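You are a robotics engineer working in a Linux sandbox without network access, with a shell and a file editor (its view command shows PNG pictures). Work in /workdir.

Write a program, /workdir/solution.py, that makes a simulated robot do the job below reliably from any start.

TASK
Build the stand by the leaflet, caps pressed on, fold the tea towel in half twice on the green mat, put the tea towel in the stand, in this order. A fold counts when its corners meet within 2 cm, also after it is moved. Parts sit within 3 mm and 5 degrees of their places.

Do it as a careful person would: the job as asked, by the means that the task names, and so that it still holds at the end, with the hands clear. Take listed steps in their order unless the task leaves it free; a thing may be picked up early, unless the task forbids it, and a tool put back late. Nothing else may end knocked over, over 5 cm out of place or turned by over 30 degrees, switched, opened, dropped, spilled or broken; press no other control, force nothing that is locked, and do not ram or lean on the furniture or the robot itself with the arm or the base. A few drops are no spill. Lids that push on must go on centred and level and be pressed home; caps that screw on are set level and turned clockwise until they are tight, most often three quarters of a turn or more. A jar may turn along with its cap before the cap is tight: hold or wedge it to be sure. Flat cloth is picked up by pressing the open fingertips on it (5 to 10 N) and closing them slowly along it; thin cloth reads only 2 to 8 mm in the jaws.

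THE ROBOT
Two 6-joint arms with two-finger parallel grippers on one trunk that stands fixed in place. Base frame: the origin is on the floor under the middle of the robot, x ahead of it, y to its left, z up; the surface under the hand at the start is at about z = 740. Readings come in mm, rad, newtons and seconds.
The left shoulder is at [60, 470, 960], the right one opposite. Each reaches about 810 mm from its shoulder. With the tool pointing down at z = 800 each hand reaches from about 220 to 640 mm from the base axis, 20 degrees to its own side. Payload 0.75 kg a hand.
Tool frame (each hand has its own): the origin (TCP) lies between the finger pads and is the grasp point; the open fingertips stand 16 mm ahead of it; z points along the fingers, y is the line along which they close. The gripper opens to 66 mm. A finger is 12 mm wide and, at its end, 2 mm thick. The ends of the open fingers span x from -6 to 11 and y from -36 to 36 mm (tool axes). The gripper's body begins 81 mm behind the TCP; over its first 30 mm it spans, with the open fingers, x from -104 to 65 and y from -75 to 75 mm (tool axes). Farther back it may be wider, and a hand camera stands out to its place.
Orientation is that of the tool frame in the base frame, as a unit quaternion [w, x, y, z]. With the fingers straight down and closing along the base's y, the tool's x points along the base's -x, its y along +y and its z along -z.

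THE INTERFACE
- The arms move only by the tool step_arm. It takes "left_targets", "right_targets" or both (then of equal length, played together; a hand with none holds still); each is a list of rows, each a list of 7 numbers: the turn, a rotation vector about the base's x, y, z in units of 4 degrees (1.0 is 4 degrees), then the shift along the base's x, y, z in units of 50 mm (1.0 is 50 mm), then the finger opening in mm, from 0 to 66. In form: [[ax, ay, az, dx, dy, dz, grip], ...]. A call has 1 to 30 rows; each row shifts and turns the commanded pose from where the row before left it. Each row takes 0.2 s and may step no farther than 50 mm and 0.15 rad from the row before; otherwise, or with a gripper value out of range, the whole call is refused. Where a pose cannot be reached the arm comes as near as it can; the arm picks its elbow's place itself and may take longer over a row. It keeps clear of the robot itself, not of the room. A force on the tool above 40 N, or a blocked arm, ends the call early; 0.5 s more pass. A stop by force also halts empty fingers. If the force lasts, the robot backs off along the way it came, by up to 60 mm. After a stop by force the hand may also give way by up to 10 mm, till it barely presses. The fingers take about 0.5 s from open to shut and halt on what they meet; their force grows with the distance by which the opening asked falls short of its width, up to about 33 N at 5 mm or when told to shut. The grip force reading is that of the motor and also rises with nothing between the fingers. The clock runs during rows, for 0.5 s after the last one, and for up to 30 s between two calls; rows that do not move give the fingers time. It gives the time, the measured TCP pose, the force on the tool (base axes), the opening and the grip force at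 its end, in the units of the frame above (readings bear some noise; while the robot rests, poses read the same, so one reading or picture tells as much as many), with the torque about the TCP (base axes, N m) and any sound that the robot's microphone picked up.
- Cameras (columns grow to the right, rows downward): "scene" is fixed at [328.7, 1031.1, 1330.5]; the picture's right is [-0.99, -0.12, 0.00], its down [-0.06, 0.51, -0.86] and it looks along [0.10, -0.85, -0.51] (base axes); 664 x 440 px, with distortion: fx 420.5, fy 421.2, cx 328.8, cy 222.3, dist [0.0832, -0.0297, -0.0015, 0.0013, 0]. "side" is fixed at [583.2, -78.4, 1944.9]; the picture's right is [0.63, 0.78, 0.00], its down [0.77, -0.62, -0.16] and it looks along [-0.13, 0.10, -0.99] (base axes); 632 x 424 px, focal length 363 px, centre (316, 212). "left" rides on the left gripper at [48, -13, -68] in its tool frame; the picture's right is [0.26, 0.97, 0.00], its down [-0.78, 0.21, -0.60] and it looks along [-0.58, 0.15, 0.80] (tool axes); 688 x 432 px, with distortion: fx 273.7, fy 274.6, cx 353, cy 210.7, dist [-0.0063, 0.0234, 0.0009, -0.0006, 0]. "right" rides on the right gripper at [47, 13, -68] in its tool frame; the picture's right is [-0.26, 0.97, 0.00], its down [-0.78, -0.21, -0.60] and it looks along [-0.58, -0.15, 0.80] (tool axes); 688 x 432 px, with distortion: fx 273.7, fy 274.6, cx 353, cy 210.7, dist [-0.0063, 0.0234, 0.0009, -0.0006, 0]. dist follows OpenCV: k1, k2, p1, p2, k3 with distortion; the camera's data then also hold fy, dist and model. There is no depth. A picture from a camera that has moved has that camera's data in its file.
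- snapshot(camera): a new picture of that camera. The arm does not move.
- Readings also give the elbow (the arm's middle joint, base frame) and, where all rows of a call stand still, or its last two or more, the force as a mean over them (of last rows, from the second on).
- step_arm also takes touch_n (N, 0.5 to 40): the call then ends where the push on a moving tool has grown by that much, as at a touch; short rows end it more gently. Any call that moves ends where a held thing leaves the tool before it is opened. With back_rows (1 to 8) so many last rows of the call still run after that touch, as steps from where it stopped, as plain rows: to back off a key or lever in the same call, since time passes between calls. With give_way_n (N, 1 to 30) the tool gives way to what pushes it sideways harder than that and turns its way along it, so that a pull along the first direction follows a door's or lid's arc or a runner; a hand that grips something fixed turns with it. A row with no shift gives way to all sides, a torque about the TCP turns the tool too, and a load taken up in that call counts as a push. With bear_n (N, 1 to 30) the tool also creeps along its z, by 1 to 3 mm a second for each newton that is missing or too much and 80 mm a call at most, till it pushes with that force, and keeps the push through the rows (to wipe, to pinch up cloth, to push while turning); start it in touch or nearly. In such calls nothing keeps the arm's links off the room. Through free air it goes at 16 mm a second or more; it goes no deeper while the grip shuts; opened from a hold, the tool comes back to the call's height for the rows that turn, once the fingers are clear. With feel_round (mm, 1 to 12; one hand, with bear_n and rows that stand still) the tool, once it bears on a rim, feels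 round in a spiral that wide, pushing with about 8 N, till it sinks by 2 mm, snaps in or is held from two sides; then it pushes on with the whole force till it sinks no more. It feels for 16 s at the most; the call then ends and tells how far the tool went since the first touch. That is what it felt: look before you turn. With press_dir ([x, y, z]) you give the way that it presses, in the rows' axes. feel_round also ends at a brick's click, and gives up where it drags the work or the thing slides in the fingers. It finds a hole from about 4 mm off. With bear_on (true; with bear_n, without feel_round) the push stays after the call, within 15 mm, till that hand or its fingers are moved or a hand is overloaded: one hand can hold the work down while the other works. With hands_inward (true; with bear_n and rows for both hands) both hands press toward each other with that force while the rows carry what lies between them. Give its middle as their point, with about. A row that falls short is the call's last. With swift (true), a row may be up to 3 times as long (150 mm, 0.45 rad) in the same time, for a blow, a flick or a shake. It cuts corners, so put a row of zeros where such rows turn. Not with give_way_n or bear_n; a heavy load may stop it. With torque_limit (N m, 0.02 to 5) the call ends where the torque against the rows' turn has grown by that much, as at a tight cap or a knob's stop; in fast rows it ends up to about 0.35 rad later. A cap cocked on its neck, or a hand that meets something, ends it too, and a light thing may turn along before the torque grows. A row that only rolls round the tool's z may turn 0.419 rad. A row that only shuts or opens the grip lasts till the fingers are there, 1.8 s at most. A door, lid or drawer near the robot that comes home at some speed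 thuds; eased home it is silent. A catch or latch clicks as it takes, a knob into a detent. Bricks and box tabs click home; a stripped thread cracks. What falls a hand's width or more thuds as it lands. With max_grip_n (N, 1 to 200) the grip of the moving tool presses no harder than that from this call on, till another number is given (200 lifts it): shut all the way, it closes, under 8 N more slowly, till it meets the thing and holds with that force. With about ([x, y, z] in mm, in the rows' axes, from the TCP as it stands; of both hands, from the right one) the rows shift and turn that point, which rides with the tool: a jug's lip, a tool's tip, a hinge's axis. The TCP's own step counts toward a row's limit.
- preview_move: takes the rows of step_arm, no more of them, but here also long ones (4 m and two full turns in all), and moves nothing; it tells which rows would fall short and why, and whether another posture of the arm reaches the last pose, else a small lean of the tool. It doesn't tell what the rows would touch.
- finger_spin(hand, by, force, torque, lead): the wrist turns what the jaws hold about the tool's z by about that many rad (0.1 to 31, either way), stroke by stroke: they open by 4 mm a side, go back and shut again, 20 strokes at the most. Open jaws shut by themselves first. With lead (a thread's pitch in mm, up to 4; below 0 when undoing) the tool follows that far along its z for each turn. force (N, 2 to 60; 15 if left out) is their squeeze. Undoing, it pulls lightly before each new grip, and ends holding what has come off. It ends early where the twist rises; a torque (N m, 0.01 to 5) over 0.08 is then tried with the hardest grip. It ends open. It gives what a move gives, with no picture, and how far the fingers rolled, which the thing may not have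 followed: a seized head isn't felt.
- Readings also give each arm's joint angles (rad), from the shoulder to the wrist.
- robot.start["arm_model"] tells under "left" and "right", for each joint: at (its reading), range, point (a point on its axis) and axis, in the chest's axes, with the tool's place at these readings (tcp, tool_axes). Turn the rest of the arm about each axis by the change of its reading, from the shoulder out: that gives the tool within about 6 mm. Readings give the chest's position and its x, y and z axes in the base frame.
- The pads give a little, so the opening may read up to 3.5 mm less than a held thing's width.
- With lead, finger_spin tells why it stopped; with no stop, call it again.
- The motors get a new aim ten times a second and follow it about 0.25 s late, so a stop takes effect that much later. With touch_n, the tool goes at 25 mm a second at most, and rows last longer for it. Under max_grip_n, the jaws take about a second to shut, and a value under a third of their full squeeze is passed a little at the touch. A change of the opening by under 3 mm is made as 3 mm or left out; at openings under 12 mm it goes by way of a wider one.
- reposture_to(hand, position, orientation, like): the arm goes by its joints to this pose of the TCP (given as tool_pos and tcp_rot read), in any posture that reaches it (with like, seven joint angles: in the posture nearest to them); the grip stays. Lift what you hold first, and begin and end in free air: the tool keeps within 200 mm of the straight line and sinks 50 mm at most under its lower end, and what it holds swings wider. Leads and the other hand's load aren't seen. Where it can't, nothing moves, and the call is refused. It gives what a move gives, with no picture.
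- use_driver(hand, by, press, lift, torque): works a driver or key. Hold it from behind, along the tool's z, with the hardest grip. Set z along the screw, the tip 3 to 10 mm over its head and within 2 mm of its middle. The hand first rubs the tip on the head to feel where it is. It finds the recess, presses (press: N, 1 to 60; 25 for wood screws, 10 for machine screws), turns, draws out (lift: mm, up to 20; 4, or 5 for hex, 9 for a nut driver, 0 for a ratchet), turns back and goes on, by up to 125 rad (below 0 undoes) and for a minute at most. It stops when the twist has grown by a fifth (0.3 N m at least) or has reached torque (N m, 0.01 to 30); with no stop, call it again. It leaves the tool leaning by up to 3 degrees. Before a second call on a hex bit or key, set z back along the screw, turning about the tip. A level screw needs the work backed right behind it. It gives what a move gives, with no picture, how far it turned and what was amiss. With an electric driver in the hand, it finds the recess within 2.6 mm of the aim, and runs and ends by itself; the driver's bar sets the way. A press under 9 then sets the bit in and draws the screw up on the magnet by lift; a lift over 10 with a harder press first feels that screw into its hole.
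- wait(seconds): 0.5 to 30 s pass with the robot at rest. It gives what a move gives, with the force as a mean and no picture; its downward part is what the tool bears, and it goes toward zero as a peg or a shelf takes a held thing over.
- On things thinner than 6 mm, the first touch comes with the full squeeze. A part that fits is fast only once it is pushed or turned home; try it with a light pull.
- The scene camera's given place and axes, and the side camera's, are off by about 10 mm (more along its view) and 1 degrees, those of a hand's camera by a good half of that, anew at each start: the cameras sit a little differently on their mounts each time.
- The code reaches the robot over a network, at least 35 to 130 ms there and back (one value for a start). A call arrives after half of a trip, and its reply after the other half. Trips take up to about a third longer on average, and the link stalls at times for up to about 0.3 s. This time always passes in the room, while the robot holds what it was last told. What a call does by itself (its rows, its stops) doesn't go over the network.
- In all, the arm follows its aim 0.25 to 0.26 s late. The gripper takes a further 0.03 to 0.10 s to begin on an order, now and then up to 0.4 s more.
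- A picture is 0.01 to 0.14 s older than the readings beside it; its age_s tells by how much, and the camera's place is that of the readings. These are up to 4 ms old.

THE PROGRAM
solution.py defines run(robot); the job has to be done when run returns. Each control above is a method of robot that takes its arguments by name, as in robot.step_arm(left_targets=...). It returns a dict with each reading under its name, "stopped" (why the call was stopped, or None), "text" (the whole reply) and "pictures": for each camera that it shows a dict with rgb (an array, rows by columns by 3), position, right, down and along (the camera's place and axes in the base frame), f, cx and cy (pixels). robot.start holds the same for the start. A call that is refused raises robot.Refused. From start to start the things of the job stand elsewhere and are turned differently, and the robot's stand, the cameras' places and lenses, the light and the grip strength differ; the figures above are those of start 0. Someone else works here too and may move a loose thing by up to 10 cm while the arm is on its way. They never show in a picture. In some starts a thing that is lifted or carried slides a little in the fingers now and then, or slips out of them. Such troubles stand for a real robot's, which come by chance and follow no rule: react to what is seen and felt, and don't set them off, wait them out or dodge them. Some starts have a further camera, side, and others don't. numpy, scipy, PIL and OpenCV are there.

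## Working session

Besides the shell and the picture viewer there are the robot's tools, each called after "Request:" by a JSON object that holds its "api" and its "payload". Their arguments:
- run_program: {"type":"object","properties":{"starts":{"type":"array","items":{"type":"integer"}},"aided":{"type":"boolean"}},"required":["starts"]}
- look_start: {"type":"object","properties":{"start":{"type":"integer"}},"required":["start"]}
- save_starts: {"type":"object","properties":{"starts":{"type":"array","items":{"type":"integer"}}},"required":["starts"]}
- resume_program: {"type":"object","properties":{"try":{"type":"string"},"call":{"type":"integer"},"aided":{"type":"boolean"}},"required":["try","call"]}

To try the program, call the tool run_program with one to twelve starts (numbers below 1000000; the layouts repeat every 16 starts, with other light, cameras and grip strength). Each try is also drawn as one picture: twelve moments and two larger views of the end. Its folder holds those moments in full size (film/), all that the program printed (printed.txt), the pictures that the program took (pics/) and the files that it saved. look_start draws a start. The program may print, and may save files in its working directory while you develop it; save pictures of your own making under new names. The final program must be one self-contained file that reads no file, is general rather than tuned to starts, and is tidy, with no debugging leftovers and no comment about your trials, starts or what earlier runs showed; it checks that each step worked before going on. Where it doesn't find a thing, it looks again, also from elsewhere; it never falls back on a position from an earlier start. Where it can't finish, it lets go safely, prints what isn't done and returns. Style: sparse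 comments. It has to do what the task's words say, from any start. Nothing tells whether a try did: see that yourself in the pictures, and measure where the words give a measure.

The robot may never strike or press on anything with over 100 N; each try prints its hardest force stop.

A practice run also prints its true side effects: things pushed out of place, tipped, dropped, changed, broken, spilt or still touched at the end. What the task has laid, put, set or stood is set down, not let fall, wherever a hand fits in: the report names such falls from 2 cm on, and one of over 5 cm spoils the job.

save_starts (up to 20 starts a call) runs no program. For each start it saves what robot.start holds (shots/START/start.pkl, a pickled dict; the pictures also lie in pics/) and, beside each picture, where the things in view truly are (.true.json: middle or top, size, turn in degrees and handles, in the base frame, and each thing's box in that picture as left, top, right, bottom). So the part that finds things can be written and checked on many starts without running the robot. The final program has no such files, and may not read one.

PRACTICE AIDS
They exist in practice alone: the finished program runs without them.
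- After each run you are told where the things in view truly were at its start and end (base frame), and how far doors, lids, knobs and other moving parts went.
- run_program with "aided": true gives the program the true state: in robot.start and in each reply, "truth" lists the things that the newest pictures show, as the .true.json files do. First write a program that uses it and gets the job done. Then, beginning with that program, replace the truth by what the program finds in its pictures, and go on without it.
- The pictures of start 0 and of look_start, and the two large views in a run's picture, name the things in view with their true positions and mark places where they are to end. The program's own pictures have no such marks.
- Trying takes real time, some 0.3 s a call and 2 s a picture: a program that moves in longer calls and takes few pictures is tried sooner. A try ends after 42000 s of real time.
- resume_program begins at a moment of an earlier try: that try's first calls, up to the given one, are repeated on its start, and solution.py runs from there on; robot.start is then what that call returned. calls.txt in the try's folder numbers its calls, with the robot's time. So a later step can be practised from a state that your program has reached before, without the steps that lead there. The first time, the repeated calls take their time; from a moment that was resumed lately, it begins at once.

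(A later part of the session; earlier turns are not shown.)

View /workdir/view/a.png

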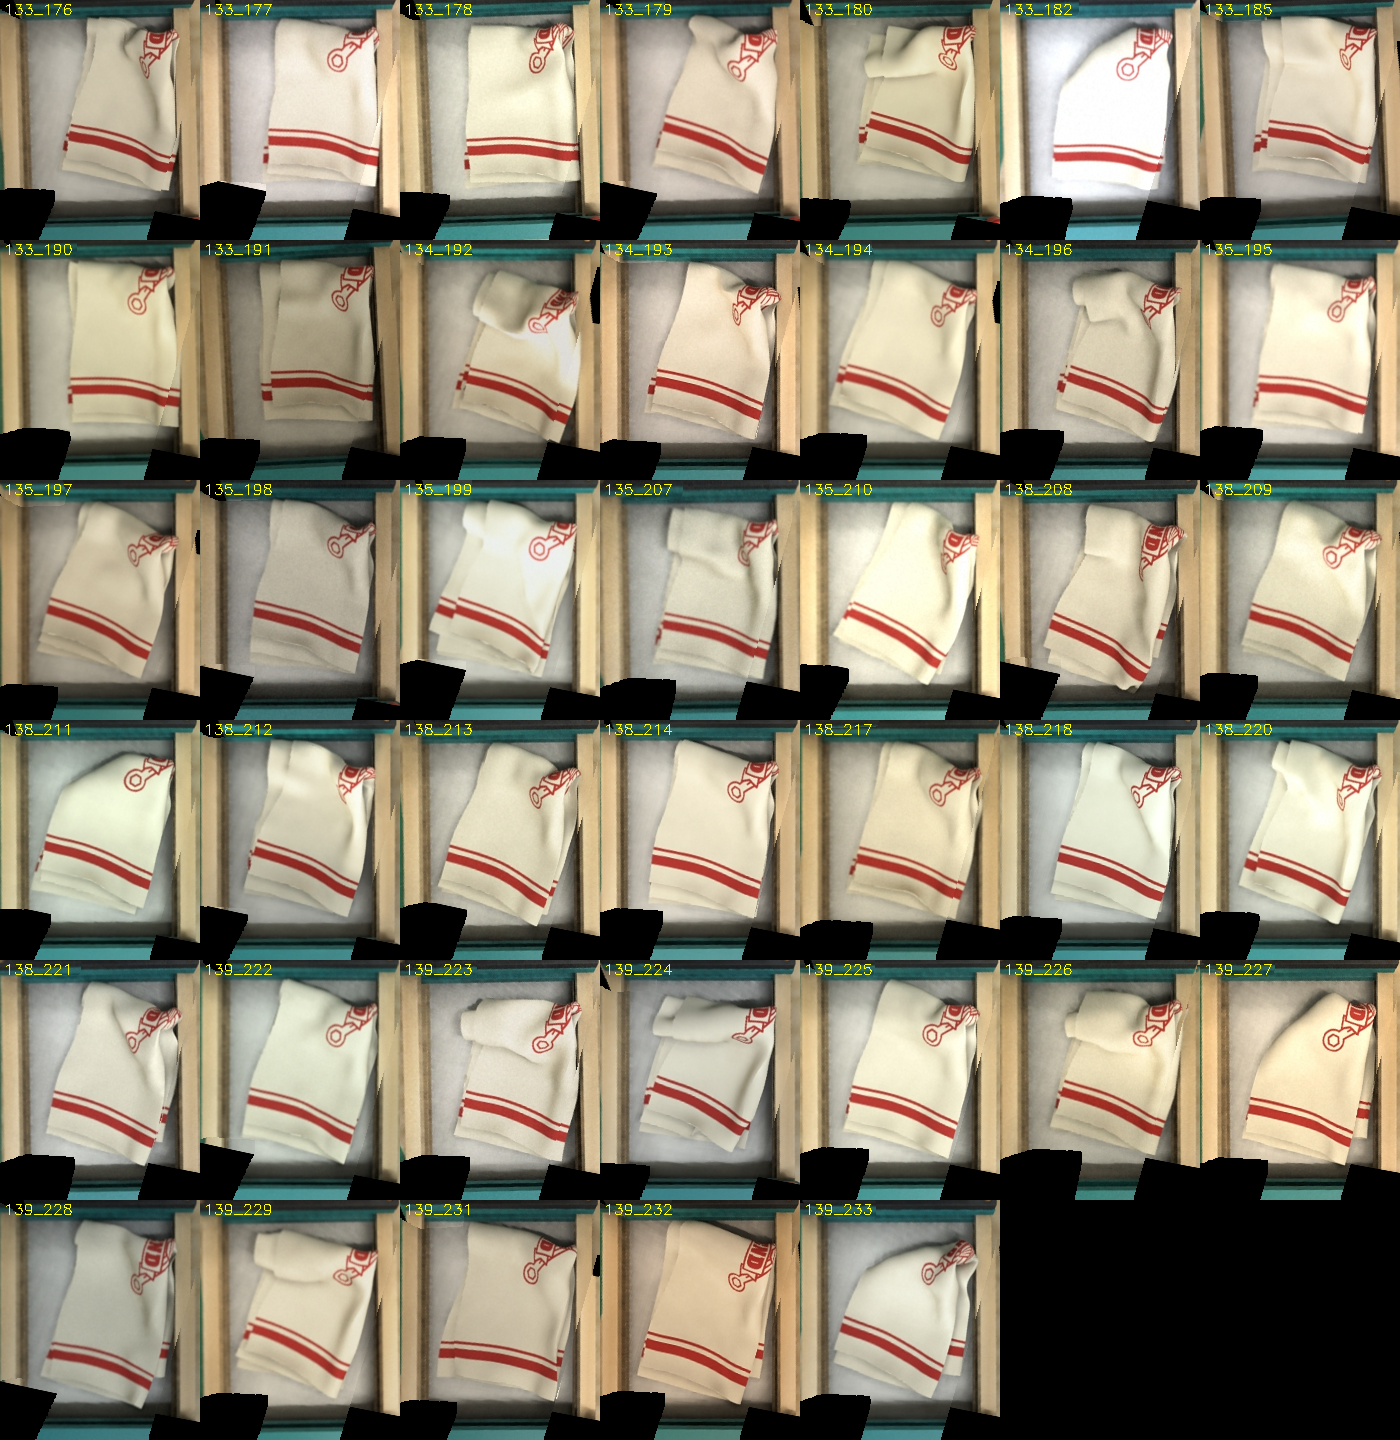

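```bash
cd /workdir/dev; python3 - <<'E'
import re,glob,numpy as np
for r in ('134','135','138','139'):
  for d in sorted(glob.glob(f'/workdir/runs/{r}*')):
    L=open(d+'/log.txt').read().split('\n'); f=lambda v:''.join(f'{x:4.0f}' for x in v)
    P=[l for l in L if re.match(r'PEEK \d+ laid1 ',l)]
    if not P: continue
    c=np.array(eval(P[-1].split()[3]),float)
    n=lambda l:[float(v) for v in re.findall(r'-?\d+\.?\d*',l)]
    pin=[n(l) for l in L if l.startswith('PINCH')][-2:]; sp=n([l for l in L if l.startswith('span')][-1])
    fe=[l for l in L if l.startswith('FAR edge')]; q=n(fe[-1])
    e=np.array(eval([l for l in L if re.match(r'PEEK \d+ edge ',l)][-1].split()[3]),float)
    print(d[-3:],'L',f((c[3]-c[0])[:2]),'R',f((c[2]-c[1])[:2]),'pitch',f([p[0] for p in pin]),'span',f(sp[:1]),sp[1:],len(fe),'err',f(q[4:8]),'moved',f((c[:2]-e[:2])[:,:2].ravel()),'w',f([c[0,1]-c[1,1],c[3,1]-c[2,1]]))
E
```

```text
192 L    1  -3 R   14   5 pitch   10  18 span  301 [2.9, 2.9] 2 err    5  -4   2  -2 moved    7   3  -3   0 w  401 393
193 L    3  -5 R    7   4 pitch   12   0 span  301 [2.7, 2.7] 2 err    1  -2  -3  -4 moved    3   5  -3   2 w  401 392
194 L    4  -1 R   13   8 pitch   40   5 span  301 [2.5, 2.5] 2 err    5   0   1  -3 moved    7   2  -1   1 w  400 391
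196 L    0  -9 R    8  -3 pitch    0   8 span  300 [2.2, 2.6] 2 err    4  -3   1  -7 moved   10   5  -4   2 w  399 393
195 L    3  -4 R   11   3 pitch    0  10 span  298 [2.3, 2.9] 2 err   -3   3   0  -1 moved    6   3  -2   1 w  399 392
197 L    6  -5 R   12   4 pitch   40   0 span  302 [2.1, 2.8] 2 err   -5   6   3   4 moved    6   8  -1   5 w  401 392
198 L    4  -7 R    5   0 pitch    0  10 span  303 [2.8, 2.8] 2 err   -0  -4  -2  -8 moved    3   4  -1   1 w  401 394
199 L    8  -5 R   -6   1 pitch   15   0 span  304 [2.7, 3.1] 2 err   -2  -6  -3   2 moved    0   2   2   1 w  400 394
207 L   -2  -7 R    9   0 pitch   10  20 span  302 [2.8, 2.5] 2 err   -0   0   4  -2 moved    9   2  -2   1 w  400 393
210 L    7  -1 R   12   9 pitch   35   2 span  299 [2.6, 2.9] 2 err    6   1   1  -2 moved    7   2  -1   1 w  400 390
208 L    3  -4 R   13   3 pitch    8  20 span  304 [2.9, 2.7] 2 err    3  -3   3  -3 moved    1   1   0  -1 w  400 393
209 L    4  -5 R    9   4 pitch   10   0 span  303 [2.7, 3.1] 2 err   -3  -4  -3  -4 moved    1   5  -1   2 w  400 391
211 L   -1  -7 R    8   1 pitch    0   5 span  299 [2.8, 2.8] 2 err   -2   5   0  -1 moved   10   5  -3   4 w  398 390
212 L   11  -8 R    5  -3 pitch    0  10 span  300 [2.6, 2.6] 2 err    5  -5   3  -6 moved    3   7  -1   2 w  400 395
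213 L    7  -5 R   12   3 pitch   40   0 span  301 [2.4, 2.7] 2 err   -5   6   2   4 moved    4   5  -2   4 w  400 392
214 L    4  -8 R    6  -1 pitch    0  10 span  303 [2.4, 3.1] 2 err   -0  -2  -3  -3 moved    4   8  -4   5 w  400 393
217 L    2  -5 R   11   0 pitch   18  12 span  300 [2.7, 2.5] 2 err   -2  -1  -4  -4 moved    7   2  -1   1 w  400 395
218 L    3  -6 R    9   0 pitch    0   0 span  300 [2.8, 2.5] 2 err    4   1   6   0 moved    6   4  -1   2 w  399 393
220 L    0   0 R   12  12 pitch   28   2 span  302 [2.3, 2.6] 2 err   -0  -1  -6  -6 moved    8   7  -3   4 w  400 388
221 L    0  -5 R   10   2 pitch    0   5 span  299 [2.6, 2.6] 2 err    4   4   9   3 moved    5   3  -2   2 w  400 393
222 L    2  -9 R    8   0 pitch    0   8 span  302 [2.7, 2.7] 2 err   -0  -8   2   1 moved    4   2  -1   0 w  401 392
223 L    1  -4 R   12   2 pitch    5  28 span  299 [2.5, 2.5] 2 err   -0  -1   3  -1 moved    7   4  -3   1 w  400 394
224 L    6  -3 R   18   5 pitch    5  22 span  301 [2.5, 2.5] 2 err    4  -3  12  -2 moved    4   3  -1  -1 w  402 394
225 L    2  -5 R    6   4 pitch   12   0 span  303 [2.8, 2.6] 2 err   -0  -3  -4  -4 moved    2   6  -2   2 w  401 392
226 L    6  -6 R    6   1 pitch   35   2 span  301 [2.4, 2.9] 2 err    5   0   0  -4 moved    6   4  -2   1 w  401 394
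227 L   -1  -5 R   12   1 pitch    0  15 span  299 [2.9, 2.2] 2 err   -3   4  -1   0 moved   10   5  -5   4 w  399 393
228 L    0  -8 R    9  -1 pitch    0  12 span  300 [2.7, 2.7] 2 err    5  -4   3  -6 moved   10   5  -2   3 w  400 393
229 L    8  -6 R   11   0 pitch   40   0 span  302 [2.3, 2.0] 2 err   -5   7   3   3 moved    3   1  -3  -1 w  400 394
231 L  -36   6 R    2   7 pitch   10   0 span  302 [3.1, 2.7] 2 err  -54  -2  -2   0 moved   -4  -3   0  -2 w  396 395
232 L    7  -6 R    7   2 pitch    0   5 span  300 [2.5, 2.7] 2 err   14 -13   9  -4 moved    1   3  -1   1 w  401 393
233 L   -1  -4 R    9   3 pitch   15  12 span  300 [2.2, 2.5] 2 err   -1  -2  -4  -3 moved   14   0  -2   0 w  399 392
```

```bash
cd /workdir/dev && cat > t113.py <<'E'
# measured excess of the pile over the lower half's corner vs truth
import re,glob,sys,numpy as np
n=lambda l:[float(v) for v in re.findall(r'-?\d+\.?\d*',l)]
for r in sys.argv[1:]:
  for d in sorted(glob.glob(f'/workdir/runs/{r}*')):
    L=open(d+'/log.txt').read().split('\n'); f=lambda v:''.join(f'{x:4.0f}' for x in v)
    F=[k for k,m in enumerate(L) if m.startswith('FAR [')]
    if not F: continue
    e=n([l for l in L[:F[-1]] if l.startswith('END left')][-1]); c0=np.array(e[3:5]); out=d[-3:]
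    for i in range(F[-1],len(L)):
        if L[i].startswith('OPEN left'):
            o=n(L[i]); a=np.radians(o[2]); R=np.array([[np.cos(a),np.sin(a)],[-np.sin(a),np.cos(a)]])
            m=R@(np.array(o[:2])-c0); c=np.array(eval(L[i+1].split()[3]),float)[[0,3,2,1],:2]; q=(c-c[0])@R.T
            out+=f" | m s{m[0]:3.0f} e{m[1]+o[4]:3.0f} sh{o[5]:3.0f} T s{q[2,0]:3.0f} e{f(q[1:,1])}"
    print(out)
E
python3 t113.py 135 138 139
```

```text
195 | m s  6 e -5 sh 14 T s  8 e  -8  -5 -17 | m s  5 e -3 sh  4 T s  8 e  -5  -0  -4
197 | m s  6 e -3 sh 22 T s  8 e  -4  -9 -23 | m s  0 e  5 sh  8 T s 10 e   1  -1  -9 | m s -2 e  9 sh  6 T s  9 e   1  -1  -7
198 | m s  8 e -0 sh 30 T s 13 e  -7  -9 -33 | m s -1 e 32 sh 26 T s 14 e  -5  -7 -31 | m s -1 e 51 sh 18 T s 17 e  -1  -1 -19 | m s -6 e 74 sh 18 T s 19 e   0   2 -20
199 | m s 26 e -4 sh 26 T s 31 e  -4 -28 -29 | m s 24 e -1 sh 28 T s 30 e  -4 -27 -29 | m s 25 e -1 sh 28 T s 30 e  -4 -27 -29 | m s 24 e -1 sh 28 T s 30 e  -4 -27 -29
207 | m s  1 e -2 sh 16 T s  1 e -10  -2 -18 | m s  1 e  4 sh  4 T s  0 e  -7   1  -2
210 | m s  7 e  7 sh  8 T s 13 e  -2  -5 -11 | m s  6 e 12 sh  6 T s 14 e   1  -1  -5
208 | m s  2 e 18 sh 34 T s-18 e  -5  18 -20 | m s -3 e 41 sh 24 T s-20 e  -1  23  -3 | m s-27 e 60 sh 22 T s-22 e  -1  43  18 | m s -6 e 66 sh 10 T s-21 e  -1  47  36
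209 | m s  9 e -3 sh 20 T s 12 e  -8  -7 -21 | m s  5 e  3 sh  8 T s 11 e  -6  -3  -9 | m s  5 e  7 sh  4 T s 12 e  -5  -2  -7
211 | m s  3 e -0 sh 16 T s  3 e  -9  -0 -15 | m s -0 e  2 sh  6 T s  2 e  -8   1  -5
212 | m s  6 e -6 sh 24 T s 19 e  -7  -1 -26 | m s  2 e  2 sh 10 T s 18 e  -6   3  -8 | m s  2 e  3 sh  6 T s 19 e  -6   3  -5
213 | m s 11 e -2 sh 20 T s 16 e  -6  -8 -21 | m s  7 e  3 sh  8 T s 16 e  -3   1  -2 | m s  8 e  5 sh  6 T s 15 e  -3   1  -2
214 | m s  0 e -3 sh 20 T s  5 e  -9   1 -20 | m s -2 e  4 sh  6 T s  5 e  -7   2  -6
217 | m s  0 e -0 sh 16 T s  4 e  -6  -5 -19 | m s -0 e  2 sh  6 T s  5 e  -2  -0  -7
218 | m s  8 e -2 sh 20 T s 10 e  -7  -5 -23 | m s  6 e -1 sh  6 T s 11 e  -5  -2  -8
220 | m s  6 e  6 sh -0 T s  2 e  -2   3  -1
221 | m s  7 e  2 sh 16 T s  8 e  -9   3 -13 | m s  6 e  9 sh  8 T s  9 e  -8   5   3 | m s  6 e 11 sh  4 T s  9 e  -8   5   6
222 | m s  3 e -4 sh 18 T s  6 e -10   1 -17 | m s  2 e -5 sh  2 T s  4 e -10   3  -1
223 | m s  3 e -1 sh 14 T s  5 e  -5  -1 -16 | m s  4 e  2 sh  6 T s  5 e  -4   1  -6
224 | m s  9 e -4 sh 28 T s 17 e  -5  -4 -31 | m s  9 e  2 sh 10 T s 17 e  -3  -0  -8 | m s  7 e  7 sh  8 T s 16 e  -3   1  -7
225 | m s  4 e -1 sh 22 T s 10 e  -5  -8 -23 | m s  5 e -0 sh  6 T s 12 e  -1  -1  -6 | m s  1 e  6 sh  6 T s  9 e  -1   6   1
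226 | m s  4 e -1 sh 20 T s 10 e  -0   1 -18 | m s  4 e  1 sh 10 T s 11 e   1   3  -8 | m s  3 e  3 sh  4 T s 10 e   1   3  -2
227 | m s  9 e 16 sh 20 T s  4 e  -4   8 -11 | m s 10 e 23 sh 12 T s  3 e  -4  11   1 | m s  9 e 23 sh  6 T s  2 e  -4  12   8
228 | m s 11 e 15 sh 22 T s  5 e  -4  14  -8 | m s 11 e 25 sh 10 T s  6 e  -5  16  10 | m s 10 e 27 sh  4 T s  6 e  -4  20  18
229 | m s 11 e -1 sh 22 T s 18 e  -6  -9 -23 | m s  8 e  8 sh 10 T s 20 e  -7  -6 -10 | m s  8 e  8 sh  4 T s 20 e  -7  -5  -3
231 | m s  2 e 10 sh 10 T s-11 e   4   6 -12 | m s  1 e 11 sh  4 T s-11 e   3   6  -2
232 | m s 13 e  7 sh 22 T s 10 e  -4  12 -10 | m s 10 e 14 sh  8 T s  9 e  -4  15   9 | m s 10 e 19 sh  6 T s 10 e  -4  21  16
233 | m s  6 e -3 sh 16 T s  7 e  -5  -6 -20 | m s  4 e  2 sh  8 T s  8 e  -2  -2  -7 | m s  5 e  4 sh  6 T s  7 e  -2  -1  -5
```

```bash
cd /workdir && python3 - <<'E'
exec(open('dev/ed.py').read())
sub('src/h_towel.py',
("hem2=52","hem2=58"),
("""        return max(self.mat[1, 3] + np.clip(-self.mat[1, 3], -15, 15), apply(self.stand, STAND_BOX[0])[:, 1].max() + 243)
""","""        clear = max(apply(self.stand, STAND_BOX[0])[:, 1].max() + 222, apply(self.stand, [-DOWEL_X, DOWEL_Y, 0])[1] + 262)
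        return np.clip(clear, self.mat[1, 3] + np.clip(-self.mat[1, 3], -15, 15), self.mat[1, 3] + 30)
"""),
("            if arm.margin(poses[0]) > 0.08:","            if min(map(arm.margin, poses)) > 0.1:"),
("""        corner = self.folded @ frame([*FOLDED, 0])
        for attempt in range(4):
            end, short = self.measure_layers(arm, corner)
            cramped = end[2, 3] > BASE and apply(inverse(self.stand), end[:3, 3])[0] < -99
            if short < 4 + 2 * attempt or cramped:
                break
            self.jog(arm, end, short + 3, P['rub'][4])
""","""        corner = self.folded @ frame([*FOLDED, 0])
        for attempt, allowed in enumerate((5, 9, 11, 12)):
            end, short = self.measure_layers(arm, corner)
            stowed = end[2, 3] > BASE
            if not attempt:
                # Where the third layer juts out beyond the lower half, the top one belongs between them.
                jut = 0 if stowed else np.clip(apply(inverse(corner), end[:3, 3])[1], 0, 7)
            if short < max(allowed, jut + 5) or stowed and apply(inverse(self.stand), end[:3, 3])[0] < -99:
                break
            self.jog(arm, end, short + 3 - jut, P['rub'][4])
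"""))
E
cd dev && python3 - <<'E'
from lib import *
import json
for s in range(16):
    T={}
    for f in glob.glob(f'/workdir/shots/{s}/**/*.true.json',recursive=True):
        j=json.load(open(f))
        for t in (j if isinstance(j,list) else j.get('things',[])): T[t['name']]=t
    if s==11:
        for k in T: print(k,{a:b for a,b in T[k].items() if a not in('name','box')})
E
```

```text
stand {'top': [446.0, -311.0, 752.0], 'size': [180.0, 240.0], 'yaw': -92.0}
long slat {'centre': [433.0, 455.0, 754.0], 'size': [280.0, 18.0, 11.0], 'yaw': -80.0, 'tilt': 0, 'foot_top_z': [749.0, 760.0]}
short slat {'centre': [639.0, 470.0, 751.0], 'size': [220.0, 18.0, 11.0], 'yaw': -72.0, 'tilt': 13, 'foot_top_z': [740.0, 761.0]}
price board {'centre': [446.0, -311.0, 778.0], 'size': [220.0, 18.0, 53.0], 'yaw': -92.0, 'tilt': 0, 'foot_top_z': [752.0, 805.0]}
dowel cap {'centre': [614.0, 301.0, 749.0], 'size': [24.0, 24.0, 19.0], 'yaw': -111.0, 'tilt': 0, 'foot_top_z': [740.0, 759.0]}
tea towel {'centre': [456.0, 2.0, 741.0], 'corners': [[274.0, 176.0, 741.0], [357.0, -210.0, 762.0], [629.0, -169.0, 741.0], [547.0, 223.0, 741.0]], 'top_z': 762.0, 'own_corners': [[274.0, 176.0, 741.0], [357.0, -210.0, 762.0], [629.0, -169.0, 741.0], [547.0, 223.0, 741.0]], 'lies_open': 1.0}
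green mat {'top': [435.0, 30.0, 740.0], 'size': [480.0, 340.0], 'yaw': -90.0}
slat board {'centre': [454.0, 459.0, 744.0], 'size': [320.0, 330.0, 9.0], 'yaw': -80.0, 'tilt': 0, 'foot_top_z': [740.0, 749.0]}
```

```bash
cd /workdir && cat src/g_build.py
```

```text
# ---------------------------------------------------------------- building the stand

MIDDLE, ROOMY = np.array([[430.0, 0.0, CLOTH], [390.0, -30.0, CLOTH + 2]])
ACROSS = rz(np.pi / 2)
LEAFLET = [(LONG, frame([0, -DOWEL_Y, 0])), (LONG, frame([0, DOWEL_Y, 0])),
           (SHORT, frame([DOWEL_X, 0, 11], ACROSS)), (SHORT, frame([-DOWEL_X, 0, 11], ACROSS)),
           (LONG, frame([0, -DOWEL_Y, 22])), (LONG, frame([0, DOWEL_Y, 22])),
           (SHORT, frame([DOWEL_X, 0, 33], ACROSS)), (SHORT, frame([-DOWEL_X, 0, 33], ACROSS)),
           (BOARD, frame([DOWEL_X, 0, 44], ACROSS))]
CAP_SEATS = np.array([[-DOWEL_X, y, SLATS_TOP + CAP_HEIGHT / 2] for y in (-DOWEL_Y, DOWEL_Y)])
CARRY = {'left': TABLE + 50, 'right': BASE + WOOD_TOP + 22}
LEFT_VIEWS = ((300, 420, 5), (410, 330, 5), (520, 430, 5), (640, 350, 12), (750, 400, 25))
RIGHT_VIEWS = ((330, -430, 5), (500, -380, 5))
LEFT_SIDE, RIGHT_SIDE, BOTH_SIDES = ((200, 60), (900, 780)), ((180, -780), (820, -100)), ((180, -780), (900, 780))
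FLAT_VIEWS, TIPPED_VIEWS = ((190, 9, 9), (250, 9, 20), (330, 22, 15)), ((230, 9, 35), (260, 9, 28), (200, 9, 8), (230, 9, -20))
PECKS = np.array([[0, 0, 0], [0, 0, 0], [0, 2, 0], [0, -2, 0], [-2, 0, 0], [2, 0, 0]])


def spine(bar, pose):
    return apply(pose, np.linspace(*bar.holes, 40)[2:-2])


def side_lean(arm, pose):
    """How far the hand has to lean across a slat at pose to reach it."""
    grip = leaned(arm, tool_pose(pose[:3, 3] + TIP * UP, bearing(pose[:, 0])), pose[:3, 3], margin=0.03)
    return np.arcsin(abs(grip[2, 1]))


def holds_on_edge(arm):
    return arm.opening < (SLAT_HEIGHT + SLAT_WIDTH) / 2 - 1


class Builder(Hands):
    """Puts the stand together. The left hand passes the parts to the right one by laying them on the mat."""

    def __init__(self, robot):
        super().__init__(robot)
        self.mat = self.swap = self.stand = self.board = None
        self.slats, self.caps, self.built, self.capped = [], [], [], []
        self.troubled, self.misses = False, 0
        self.trials = []  #dev

    def prepare(self):
        shots = []
        for arm in self.arms:
            self.resync(arm, tool_pose(arm.shoulder + [260, 0, 40], 0))
        for arm in self.arms:
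            for pose in calibration_poses(arm, MIDDLE):
                self.move(arm, pose)
                shots.append(self.shoot(arm, 'cal'))
            self.rest(arm)
        if calibrate(self.arms, shots, MIDDLE) > 1:
            raise Trouble('the hand cameras could not be calibrated')
        self.mat = find_mat(shots)
        self.swap = np.array([self.mat[0, 3] - 154, 0.3 * self.mat[1, 3], TABLE])

    def survey(self, arm, views):
        return [self.look(arm, np.array([x, y, TRAY]), 0, 370, 10, tilt, 'survey') for x, y, tilt in views]

    def survey_parts(self):
        """Finds the loose slats and caps; after a trouble they may lie anywhere."""
        shots, region = self.survey(self.left, LEFT_VIEWS), BOTH_SIDES if self.troubled else LEFT_SIDE
        for arm, views in zip(self.arms, ((), RIGHT_VIEWS)) if self.troubled else ():
            shots += self.survey(arm, [(x, arm.side * 130, 8) for x in (600, 450, 300)] + list(views))
            self.rest(arm)
        fitted = [apply(spot, points) for bar, spot in self.built for points in bar.shape.corners]
        shots = [shot.without(fitted + [seat + points for seat in CAP_SEATS for points in CAP], self.stand) for shot in shots]
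        self.slats, self.caps = find_slats(shots, *region), find_caps(shots, *region)
        say('SLATS', *['%s(%d,%d,%d)%.2f' % (bar.name[0], *pose[:3, 3], merit) for bar, pose, merit in self.slats], np.array(self.caps).ravel())  #dev
        return shots

    def tipped_slat(self, bar, shots):
        """The pose of a slat of that kind that lies on its edge, if too few lie flat and there is one."""
        flat = [slat for slat in self.slats if slat[2] > max(0.7, 0.8 * self.slats[0][2])]
        if sum(part[0] is bar for part in flat + self.built) < 4:
            guesses = distinct(flat + [guess for shot in shots for guess in tipped_guesses(shot, TIPPED[bar])])
            for guess in [pose for kind, pose, _ in guesses if kind.tipped][:5]:
                arm = self.nearer_arm(guess[:3, 3])
                try:
                    return self.measure(arm, TIPPED[bar], guess)
                except Trouble:
                    self.rest(arm)
        return None

    def nearer_arm(self, spot):
        return self.left if spot[1] > -20 else self.right

    def survey_stand(self):
        shots = self.survey(self.right, RIGHT_VIEWS)
        pose, reds = find_stand(shots, self.mat, SLAT_HEIGHT * (len(self.built) // 2), *RIGHT_SIDE)
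        if reds < 0.3:
            raise Trouble('the base of the stand was not found')
        self.stand = pose
        return shots

    def stand_shape(self):
        corners = [apply(spot, block) for bar, spot in self.built for block in bar.shape.blocks]
        return stand_shape([(pair.min(0), pair.max(0)) for pair in corners] + [(seat - 11, seat + 11) for seat in self.capped])

    def measure_stand(self, bar=None, held=None):
        """Brings the stand's pose up to date from two close views."""
        for surveyed in (False, True):
            ahead = bearing(self.stand[:, 0])
            shots = [self.look(self.right, apply(self.stand, spot), ahead + turn, 270, 12, tilt, 'stand')
                     for spot, turn, tilt in (([-100, 60, 0], -0.2, 16), ([100, -60, 0], 1.5, 18))]
            if bar:
                shots = [shot.without(bar.shape.corners, shot.tool @ held) for shot in shots]
            shape = self.stand_shape()
            pose = search(shape, self.stand, shots, np.array([6, 6, 0, 0, 0, 2]))
            pose, support = fit(shape, pose, shots, np.array([3, 3, 1, 0.1, 0.1, 1]))
            say('STAND', pose[:3, 3], float(deg(bearing(pose[:, 0]))), support, 'moved', (inverse(self.stand) @ pose)[:3, 3], deg(turn_of(inverse(self.stand) @ pose)))  #dev
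            keep('stand', self.calls, pose, len(self.built))  #dev
            if support > (0.45 if surveyed or norm((pose - self.stand)[:2, 3]) < 3 else 0.6):
                self.stand = pose
                return shots
            self.survey_stand()
        raise Trouble('the stand was not found')

    def check_stand(self, bar, held):
        """One more look at the stand, with the hand turned as it is for a long slat."""
        shot = self.look(self.right, apply(self.stand, [-100, 60, 0]), bearing(self.stand[:, 0]) - 0.2, 230, 12, 16, 'check')
        shot = shot.without(bar.shape.corners, shot.tool @ held)
        pose, support = fit(self.stand_shape(), self.stand, [shot], np.array([1, 1, 0.1, 0.05, 0.05, 0.3]))
        say('   check', support, (inverse(self.stand) @ pose)[:3, 3])  #dev
        if support < 0.5 or norm((pose - self.stand)[:2, 3]) > 2:
            self.measure_stand(bar, held)
        elif bar is LONG:
            self.stand = pose

    def measure(self, arm, bar, guess):
        """The pose of the bar that lies nearest to guess."""
        for _ in range(3):
            centre, shots, pose, merit = apply(guess, [0, 0, SLAT_HEIGHT]), [], guess, 0
            for view in TIPPED_VIEWS if bar.tipped else FLAT_VIEWS:
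                shots.append(self.look(arm, centre, handy(arm, centre, bearing(guess[:, 1])), *view, tag='bar'))
                if bar is BOARD:
                    found = [find_board(shots[-1], guess)]
                elif bar.tipped:
                    found = [find_tipped(shots[-1], bar, guess)]
                else:
                    found = [slat[1:] for slat in find_slats(shots, centre[:2] - 220, centre[:2] + 220) if slat[0] is bar]
                found = [option for option in found if norm(option[0][:2, 3] - centre[:2]) < 130]
                nearest = min(found or [(guess, 0)], key=lambda option: norm(option[0][:2, 3] - centre[:2]))
                pose, merit = nearest if nearest[1] > merit else (pose, merit)
                say('BAR', bar.name, pose[:3, 3], float(deg(bearing(pose[:, 0]))), float(merit), len(found))  #dev
                if merit > (0.55 if bar is BOARD else 0.7):
                    break
            if merit < 0.45:
                break
            if norm(pose[:2, 3] - centre[:2]) < 20:
                return pose
            guess = pose
        raise Trouble(f'a {bar.name} is not where it was')

    def take(self, arm, bar, pose):
        """Grips a bar in its middle; returns its pose in the hand."""
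        tips = apply(pose, [0, 0, SIGN_TOP - 22 if bar is BOARD else 3.5])
        grip = tool_pose(tips + TIP * UP, handy(arm, tips, bearing(pose[:, 0])))
        grip = leaned(arm, grip, tips, margin=0.03)
        grip = raised(grip, 6 * np.abs(grip[2, :2]).sum())
        width = self.grasp(arm, grip, 22 if bar is BOARD else 38 if bar.tipped else 32)
        say('TAKE', arm.name, bar.name, width, (inverse(arm.pose) @ pose)[:3, 3], deg(np.arcsin(grip[2, :2])))  #dev
        if not (4.5 < width < 9.5 if bar is BOARD else 7.5 < width < 19.5):
            self.let_go(arm)
            raise Trouble(f'the {arm.name} hand missed a {bar.name}')
        return squared(inverse(arm.pose) @ pose)

    def put(self, arm, held, pose, height, *by_way_of, wider=14.0):
        """Sets the held thing down at pose, carrying it at the given height."""
        tool = pose @ inverse(held)
        self.travel(arm, *by_way_of, raised(tool, height - pose[2, 3]), raised(tool, 20), height=height + (tool - pose)[2, 3])
        self.lower(arm, tool)
        self.let_go(arm, wider)

    def lay_on_swap(self, arm, held):
        """A tipped slat is set down where the hand has room to lean, so far that it settles on its face."""
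        pose = frame(ROOMY if holds_on_edge(arm) else self.swap, rz(np.sign(held[0, 0]) * arm.side * np.pi / 2))
        place = frame(ROOMY + [12, 0, 7], ry(-rad(46)) @ pose[:3, :3]) if holds_on_edge(arm) else pose
        clear_of_leaflet = shifted(arm.goal, [min(self.mat[0, 3] + 20 - arm.goal[0, 3], 0), 0, CARRY[arm.name] + held[2, 3] - arm.goal[2, 3]])
        self.put(arm, held, place, CARRY[arm.name], *[clear_of_leaflet] * (arm is self.left))
        return pose

    def park_board(self):
        """Takes the price board out between the dowels to a bare spot of the table."""
        arm, shots = self.right, self.survey_stand()
        pose = self.measure(arm, BOARD, self.stand @ frame(axes=ACROSS) if self.board is None else self.board)
        footprint = [[x, y, 0] for x in range(-120, 121, 10) for y in (-20, 0, 20)]
        spots = [raised(self.stand @ frame([x, y, 0]), TABLE - BASE) for x, y in ((0, -190), (40, -190), (80, -190), (0, -170))]
        spot = max(spots, key=lambda spot: min(share_of(WOOD, apply(spot, footprint), shots), 0.95))
        held = self.take(arm, BOARD, pose)
        spot = spot if held[0, 0] < 0 else spot @ HALF_TURN
        between = np.abs(apply(inverse(self.stand) @ pose, BOARD.holes)[:, 0]).max() < 70
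        height = BASE + 12 if between else CARRY[arm.name]
        gate = at_height(spots[0][:3, 3], height + held[2, 3])
        try:
            self.put(arm, held, spot, height, *(frame(gate, tool[:3, :3]) for tool in (arm.goal, spot @ inverse(held))))
        finally:
            level = BASE if apply(inverse(self.stand), arm.goal[:3, 3])[1] > -113 else TABLE
            self.board = frame(at_height(arm.goal[:3, 3], level), rz(bearing((arm.goal @ held)[:, 0])))
        self.measure_stand()

    def bring_near(self, arm, bar, pose):
        """Rakes a slat toward the robot with the shut fingers until it can be gripped, as far as the table is bare."""
        centre, heading = pose[:3, 3], arm.natural_heading(pose[:3, 3])
        ahead = toward(heading + wrap(bearing(pose[:, 1]) - heading, np.pi))
        shot, by = self.look(arm, centre - 125 * ahead, heading, 260, 4, 4, 'lane'), -20 * ahead
        while norm(by) < 120 and side_lean(arm, shifted(pose, by)) > rad(11):
            lane = apply(shifted(pose, by - 24 * ahead - SLAT_HEIGHT * UP), np.linspace(*bar.holes * [1.1, 1, 1], 40))
            if share_of(WOOD, lane, [shot]) < 0.93:
                break
            by -= 5 * ahead
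        points = [centre + 16 * ahead + 3 * UP + share * by for share in (0, 0.3, 0.6, 1)]
        hook = [tip_pose(point, heading, least_pitch(arm, point, heading, 0.08, 45)) for point in points]
        self.travel(arm, raised(hook[0], 45), raised(hook[0], 18), opening=0)
        self.settle(arm, within=2)
        self.move_together({arm: hook[:1]}, speed=30, push={arm: -2 * UP})
        say('DRAG', centre, by, apply(arm.pose, TIP * UP) - apply(arm.goal, TIP * UP), arm.force); self.shoot(arm, 'rake')  #dev
        self.move_together({arm: hook[1:]}, speed=40, push={arm: -2 * UP})
        self.move(arm, raised(shifted(hook[-1], 6 * ahead), 50), speed=100)
        self.jaws(arm, OPEN)
        return shifted(pose, by)

    def pass_slat(self, bar):
        """Lays a slat of that kind where the right hand takes it: a tipped or stray one first, else the nearest."""
        if not any(slat[0] is bar for slat in self.slats):
            shots = self.survey_parts()
            pose = self.tipped_slat(bar, shots) if self.troubled else None
            if pose is not None:
                return self.hand_over(TIPPED[bar], pose)
        ranks = {k: (merit < 0.75, pose[1, 3] > 130, norm(pose[:2, 3] - self.left.shoulder[:2]))
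                 for k, (kind, pose, merit) in enumerate(self.slats) if kind is bar}
        if not ranks:
            raise Trouble(f'no {bar.name} was found')
        pose = self.slats.pop(min(ranks, key=ranks.get))[1]
        if norm(pose[:2, 3] - self.swap[:2]) < 30:
            return pose
        arm = self.nearer_arm(pose[:3, 3])
        pose = self.measure(arm, bar, pose)
        for _ in range(3):
            if side_lean(arm, pose) < rad(17):
                break
            pose = self.measure(arm, bar, self.bring_near(arm, bar, pose))
        return self.hand_over(bar, pose)

    def hand_over(self, bar, pose):
        arm = self.nearer_arm(pose[:3, 3])
        pose = self.lay_on_swap(arm, self.take(arm, bar, pose))
        self.rest(arm)
        return pose

    def take_to_mount(self, bar, guess):
        """The right hand takes a bar; returns its exact pose in the hand and a picture of it there."""
        arm = self.right
        pose = self.measure(arm, bar, guess)
        if pose[:3, 0] @ guess[:3, 0] < 0:
            pose = pose @ HALF_TURN
        held = self.take(arm, bar, pose)
        if bar is not BOARD and holds_on_edge(arm):
            return self.take_to_mount(bar, self.lay_on_swap(arm, held))
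        shot = self.shoot(arm, 'ref')
        pose, support = fit(bar.shape, shot.tool @ held, [shot], np.array([0.01, 1, 0.1, 0.1, 0.1, 0.5]))
        held = inverse(shot.tool) @ pose
        say('HELD', held[:3, 3], float(deg(wrap(bearing(held[:, 0]), np.pi))), deg(held[2, :2]), support)  #dev
        if support < 0.3 and bar is not BOARD:
            raise Trouble(f'a {bar.name} does not lie in the hand as it should')
        return held, shot

    def wiggle(self, arm, held, depth, bias):
        """Sinks by depth while the ends of the held bar wander, so that each hole passes over its dowel."""
        start, rows = arm.goal, []
        for k in range(1, 41):
            wrist = frame(-HAND * UP, spin(held[:3, 1] * rad(0.65) * np.sin(np.pi * k / 10))) @ frame(HAND * UP)
            swing = held @ frame(axes=rz(rad(1.3) * np.sin(np.pi * k / 4))) @ inverse(held)
            rows.append(arm.reading_for(raised(start, -depth * k / 40) @ wrist @ swing) + bias)
        arm.goal = raised(start, -depth)
        return self.send({arm: rows})

    def mount(self, bar, spot, held, before):
        """Threads the held bar on its dowels, the taller one first, and lowers it; False if it is still in the hand."""
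        arm, ends = self.right, bar.holes * [1, 1, 0]
        tool = self.stand @ spot @ inverse(held)
        if bar is not BOARD and tool[:3, 0] @ toward(handy(arm, tool[:3, 3], heading_of(tool))) > 0:
            spot = spot @ HALF_TURN
        tops = np.where(apply(spot, ends)[:, 0] > 0, WOOD_TOP, RED_TOP)

        def pivot(tag):
            rough, fine = pivot_in_hand(before, self.shoot(arm, tag), bar, held)
            return rough - error if np.isnan(fine) else fine

        def heights(angle):
            return apply(inverse(self.stand) @ arm.pose @ pivoted(held, angle), ends)[:, 2]

        self.check_stand(bar, held)
        place = self.stand @ shifted(spot, PECKS[self.misses % len(PECKS)])
        aim = raised(place, tops.max() - spot[2, 3]) @ inverse(held)
        self.travel(arm, raised(aim, 20), height=aim[2, 3] + 20)
        bias = self.home_in(arm, raised(aim, 6), within=0.55)
        rough, fine = pivot_in_hand(before, self.shoot(arm, 'hover'), bar, held)
        seat = raised(arm.goal, (place @ inverse(held) - arm.goal)[2, 3])
        at = (apply(inverse(self.stand) @ arm.pose @ held, ends) - apply(spot, ends))[:, :2].ravel()  #dev
        if abs(rough) > rad(1.8) if np.isnan(fine) else not -1.1 < deg(fine) < 0.6:
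            say('SLID')  #dev
            self.move(arm, raised(aim, 30))
            return False
        error = np.nan_to_num(rough - fine)
        angle = rough - error
        for top in np.unique(tops)[::-1]:
            stopped = self.wiggle(arm, held, heights(angle)[tops == top].max() - top + 6, bias)
            if not stopped and heights(angle).min() > top - 4.5 and bar is not LONG:
                self.press(arm, [6, 10], aim[2, 3] - 4)
            angle = pivot('engaged')
            say('PECK', bar.name, self.misses, heights(angle) - tops, float(deg(angle)), at, (apply(inverse(self.stand) @ arm.pose @ held, ends) - apply(spot, ends))[:, :2].ravel(), arm.force)  #dev
            if stopped or heights(angle)[tops == top].max() > top - 2:
                break
        else:
            self.sink(arm, [raised(seat, -2)], bias, 3.0)
            if heights(angle).mean() > spot[2, 3] + 2:
                self.press(arm, [6, 10], seat[2, 3] + 1)
            say('SEAT', heights(0) - spot[2, 3], arm.force, (inverse(self.stand @ spot) @ arm.pose @ held)[:3, 3])  #dev
            if heights(0).mean() < spot[2, 3] + 5.5:
                self.let_go(arm)
                return True
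            angle = pivot('stuck')
        self.misses += 1
        level = raised(place, min(heights(angle).max(), tops.max()) - spot[2, 3]) @ inverse(pivoted(held, angle))
        level = level if abs(angle) > rad(4) else arm.goal
        self.move(arm, level, raised(level, aim[2, 3] + 35 - level[2, 3]), speed=60)
        if arm.force[2] > -5.5 or abs(pivot('lifted') - angle) < rad(6):
            return False
        self.move(arm, level, speed=60)
        self.let_go(arm)
        raise Trouble(f'a {bar.name} sticks on its dowels')

    def fetch_and_mount(self, bar, spot):
        self.misses = 0
        guess = self.board if bar is BOARD else self.pass_slat(bar)
        for _ in range(10):
            held, before = self.take_to_mount(bar, guess)
            if self.mount(bar, spot, held, before):
                return
            if bar is BOARD:
                self.put(self.right, held, self.right.taken @ held, CARRY['right'])
            else:
                guess = self.lay_on_swap(self.right, held)
            self.measure_stand()
        raise Trouble(f'a {bar.name} does not go on its dowels')

    def sits(self, bar, spot, felt):
        """Whether the pictures show the bar at its spot; they have to show it more clearly if it was not felt to seat."""
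        shots = self.measure_stand()
        share = share_of(bar.colour, spine(bar, self.stand @ spot), shots)
        _, support = fit(bar.shape, self.stand @ spot, shots, np.array([1, 1, 1, 0.1, 0.1, 0.3]))
        say('BUILT', len(self.built), float(share), float(support), 'call', self.calls, felt)  #dev
        return support + 0.3 * share > (0.5 if bar is BOARD else 0.58 if felt else 0.89) and (felt or share > 0.5)

    def add(self, count):
        """Puts on the part that the leaflet has after so many others."""
        bar, spot = LEAFLET[count]
        if len(self.built) == count:
            if not (self.troubled and self.sits(bar, spot, felt=False)):
                self.fetch_and_mount(bar, spot)
            self.built.append((bar, spot))
        if not self.sits(bar, spot, felt=True):
            self.built.pop()
            raise Trouble(f'a {bar.name} is not in its place')

    def measure_cap(self, arm, spot, least=0.8):
        """The pose of the cap near spot, and how well it fits."""
        for _ in range(3):
            heading = arm.natural_heading(spot)
            shots = [self.look(arm, spot, heading, 160, 14, 12, 'cap')]
            found = find_caps(shots, spot[:2] - 130, spot[:2] + 130, spot[2])
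            if not found:
                break
            aimed, spot = spot, min(found, key=lambda cap: norm(cap - spot))
            if norm(aimed - spot) < 25:
                shots.append(self.look(arm, spot, heading - arm.side * 0.5, 190, 14, 38, 'cap'))
                pose, overlap = cap_pose(shots, spot)
                say('CAP', pose[:3, 3], pose[:3, 2], overlap)  #dev
                if overlap > least:
                    return pose, overlap
        raise Trouble('a cap is not where it was')

    def take_cap(self, arm, pose, grip):
        width = self.grasp(arm, grip, 38)
        say('TAKE cap', width, (inverse(arm.pose) @ pose)[:3, 3], deg(np.arcsin(grip[2, :2])))  #dev
        if not 19 < width < 25:
            self.let_go(arm)
            raise Trouble(f'the {arm.name} hand missed a cap')
        held = inverse(arm.pose) @ pose
        held[1, 3] = 0
        return held

    def take_upright_cap(self, arm, pose):
        tips = pose[:3, 3] - 4.5 * UP
        grip = leaned(arm, tool_pose(tips + TIP * UP, arm.natural_heading(tips)), pose[:3, 3] + 3 * UP, margin=0.01)
        return self.take_cap(arm, frame(pose[:3, 3], rz(heading_of(grip))), grip)

    def put_cap(self, arm, held, tool):
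        """Sets the held cap down at the place of tool, with the hand turned that way; it rights itself from a small tilt."""
        axes, heading = (tool @ held)[:3, :3], arm.natural_heading(arm.goal[:3, 3])
        place = frame(tool[:3, 3] - (np.concatenate(CAP) @ axes[2]).min() * UP, axes)
        nearer = arm.shoulder + min(norm((arm.goal[:3, 3] - arm.shoulder)[:2]), 500) * toward(heading)
        self.put(arm, held, place, CARRY[arm.name] + 5, tool_pose(at_height(nearer, CARRY[arm.name] + 20), heading), wider=24)
        return place[:3, 3]

    def turn_cap(self, arm, pose):
        """Takes a cap that is not upright with the hand leaning one way and sets it down leaning the other."""
        centre, head = pose[:3, 3], pose[:3, 2]
        heading = bearing(head) if head[2] > -0.9 else arm.natural_heading(centre)
        way = np.sign(toward(heading) @ toward(handy(arm, centre, heading)))
        roomy = centre[0] + 140 * np.cos(heading) > 240
        grip = tool_pose(centre, handy(arm, centre, heading), -way * rad(33) * roomy)
        held = self.take_cap(arm, pose, leaned(arm, shifted(grip, -9 * grip[:3, 2]), centre, margin=0.03))
        return self.put_cap(arm, held, tool_pose(self.swap + [0, arm.side * 100 * (way < 0), 0], -arm.side * np.pi / 2, way * rad(35)))

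    def upright_cap(self, arm, spot):
        for _ in range(7):
            pose, _ = self.measure_cap(arm, spot)
            if pose[2, 2] > 0.9:
                return pose
            spot = self.turn_cap(arm, pose)
        raise Trouble('a cap does not stand upright')

    def pass_cap(self):
        """Stands a cap where the right hand takes it."""
        if not self.caps:
            self.survey_parts()
        if not self.caps:
            raise Trouble('no cap was found')
        self.caps.sort(key=lambda spot: norm(spot - self.swap))
        spot = self.caps.pop(0)
        arm = self.nearer_arm(spot)
        pose = self.upright_cap(arm, spot)
        spot = pose[:3, 3]
        if norm((spot - self.swap)[:2]) > 35:
            held = self.take_upright_cap(arm, pose)
            spot = self.put_cap(arm, held, tool_pose(self.swap, arm.natural_heading(self.swap), min(np.arccos(-held[2, 2]), rad(22))))
        self.rest(arm)
        return spot

    def over_dowel(self, seat, held):
        """The tool's pose in which the held cap stands on top of that seat's dowel."""
        arm = self.right
        for again in (False, True):
            if again:
                self.measure_stand()
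            top = apply(self.stand, at_height(seat, RED_TOP))
            heading = arm.natural_heading(top)
            shot = self.look(arm, top, heading, 125, 14, 10, 'stub')
            stub, overlap = match(STUB, frame(top), [shot], [red_near(shot, top - 5 * UP, 12)], [2, 2, 0, 0])
            if overlap > 0.7:
                break
        cap = shot.tool @ held
        seen, covers = match(CAP, cap, [shot], [red_near(shot, cap[:3, 3], 15)], [1, 1, 0, 0])
        say('STUB', stub[:3, 3] - top, overlap, 'in hand', (inverse(cap) @ seen)[:3, 3], covers)  #dev
        if overlap < 0.7 or covers < 0.75 or norm((seen - cap)[:3, 3]) > 4:
            raise Trouble('a cap or its dowel is not where it was')
        return frame(stub[:3, 3] + CAP_HEIGHT / 2 * UP, rz(heading - arm.side * CAMERA_TURN)) @ inverse(seen) @ shot.tool

    def set_cap(self, seat):
        """Fetches a cap and feels it onto its dowel. It is only let go once it has sunk."""
        arm = self.right
        held = self.take_upright_cap(arm, self.upright_cap(arm, self.pass_cap()))
        for _ in range(3):
            aim = self.over_dowel(seat, held)
            aim = shifted(aim, self.trials.pop(0) if self.trials else np.zeros(3))  #dev
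            self.move(arm, raised(aim, 22))
            bias = self.home_in(arm, raised(aim, 5), within=0.5)
            self.sink(arm, [raised(arm.goal, -4)], bias, 1.0)
            say('   touch', (arm.pose - aim)[:3, 3], arm.force); t = self.clock  #dev
            felt = self.send({arm: [arm.aim] * 3}, bear_n=8, feel_round=4, press_dir=[0, 0, -1])
            say('CAPSUNK', self.clock - t, (arm.pose - aim)[:3, 3], arm.opening, felt)  #dev
            if arm.pose[2, 3] < aim[2, 3] - 3.5 or self.snaps > len(self.capped):
                self.let_go(arm, 24)
                self.measure_stand()
                return
            self.move(arm, raised(arm.goal, 30), speed=60)
        raise Trouble('a cap does not go on its dowel')

    def cap_sits(self, seat):
        """Whether there is a cap on that seat's dowel. A cocked one is squeezed upright, across the way that it was held."""
        arm, place = self.right, apply(self.stand, seat)
        try:
            pose, overlap = self.measure_cap(arm, place, 0.6)
        except Trouble:
            return False
        say('CAPPED', pose[:3, 3] - place, overlap)  #dev
        if norm(pose[:3, 3] - place) > 18:
            return False
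        if overlap < 0.86 and self.snaps == len(self.capped):
            self.grasp(arm, tool_pose(place + TIP * UP, arm.natural_heading(place) + np.pi / 2), 50)
            self.let_go(arm)
        return True

    def press_cap(self, seat):
        arm, head = self.right, apply(self.stand, seat + CAP_HEIGHT / 2 * UP)
        above = tool_pose(head + (TIP + 3) * UP, arm.natural_heading(head))
        self.travel(arm, raised(above, 40), raised(above, 14), opening=0)
        self.settle(arm, within=1.5, tries=3)
        self.follow({arm: [above]}, speed=30)
        self.press(arm, [5, 8, 12, 16, 20, 25, 30] if self.snaps == len(self.capped) else [], 0)
        say('PROUD', apply(inverse(self.stand) @ arm.pose, TIP * UP)[2] - SLATS_TOP - CAP_HEIGHT)  #dev
        self.move(arm, raised(arm.pose, 40), speed=60)
        self.jaws(arm, OPEN)

    def add_cap(self, count):
        """Puts on the cap that comes after so many others. Each snaps once as it goes home."""
        seat = CAP_SEATS[count]
        if len(self.capped) == count:
            if not (self.troubled and self.cap_sits(seat)):
                self.set_cap(seat)
                if not self.cap_sits(seat):
                    raise Trouble('a cap did not stay on its dowel')
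            if self.snaps == count:
                self.press_cap(seat)
            if self.snaps == count:
                raise Trouble('a cap is not home')
            self.capped.append(seat)
        self.measure_stand()
```

```bash
cd /workdir/dev && ls -d ../runs/* | awk -F'start' '{ if (($2+0)%16==11) print $0 }' | tr '\n' ' '; ls ../shots/11 ../shots/11/pics | head -20; cat t97.py; sed -n 1,200p lib.py | grep -n "^def "
```

```text
../runs/023_start11 ../runs/036_start11 ../runs/076_start27 ../runs/079_start27 ../runs/111_start11 ../runs/122_start155 ../runs/126_start155 ../runs/126_start27 ../shots/11:
pics
start.pkl

../shots/11/pics:
000_left.json
000_left.png
000_left.true.json
000_right.json
000_right.png
000_right.true.json
000_scene.json
000_scene.png
000_scene.true.json
000_side.json
000_side.png
000_side.true.json
from lib import *
r=sys.argv[1]; a,b=map(int,sys.argv[2:4])
S=[s for s in shots(r) if a<=s.n<=b and s.arm.name==(sys.argv[4] if len(sys.argv)>4 else s.arm.name)]
for s in S: print(s.n,s.tag,[(t['name'][:5],t['centre'],t['yaw']) for t in s.truth if 'centre' in t and t['centre'][1]<-150 and t['name'][:3] not in ('tea','pri')])
grid([s.rgb for s in S][:6],cols=2,labels=[s.n for s in S],scale=0.8)
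7:def start(s): return pickle.load(open(f'/workdir/shots/{s%16}/start.pkl','rb'))
8:def rundir(r): return glob.glob(f'/workdir/runs/{r}')[0] if '/' not in r else r
9:def records(r,kind=None):
23:def tints(r):
33:def shots(r,tag=None,tint=True):
44:def grid(ims,fn='/workdir/view/a.png',cols=2,scale=1,labels=None):
53:def dots(im,uv,c=(0,255,0),r=1):
56:def truth_things(s):
62:def overlay(s,things):
73:def peeks(r,cam='scene',box=None): 
76:def draw_fit(im,shape,pose,s):
82:def xyy(p): return np.r_[p[:3,3],deg(bearing(p[:3,0]))]
83:def ortho(s,c,half,cell=0.33,z=741.,gain=True):
88:def towel_of(s):
91:def raw_records(r):
96:def shot_of(e):
```

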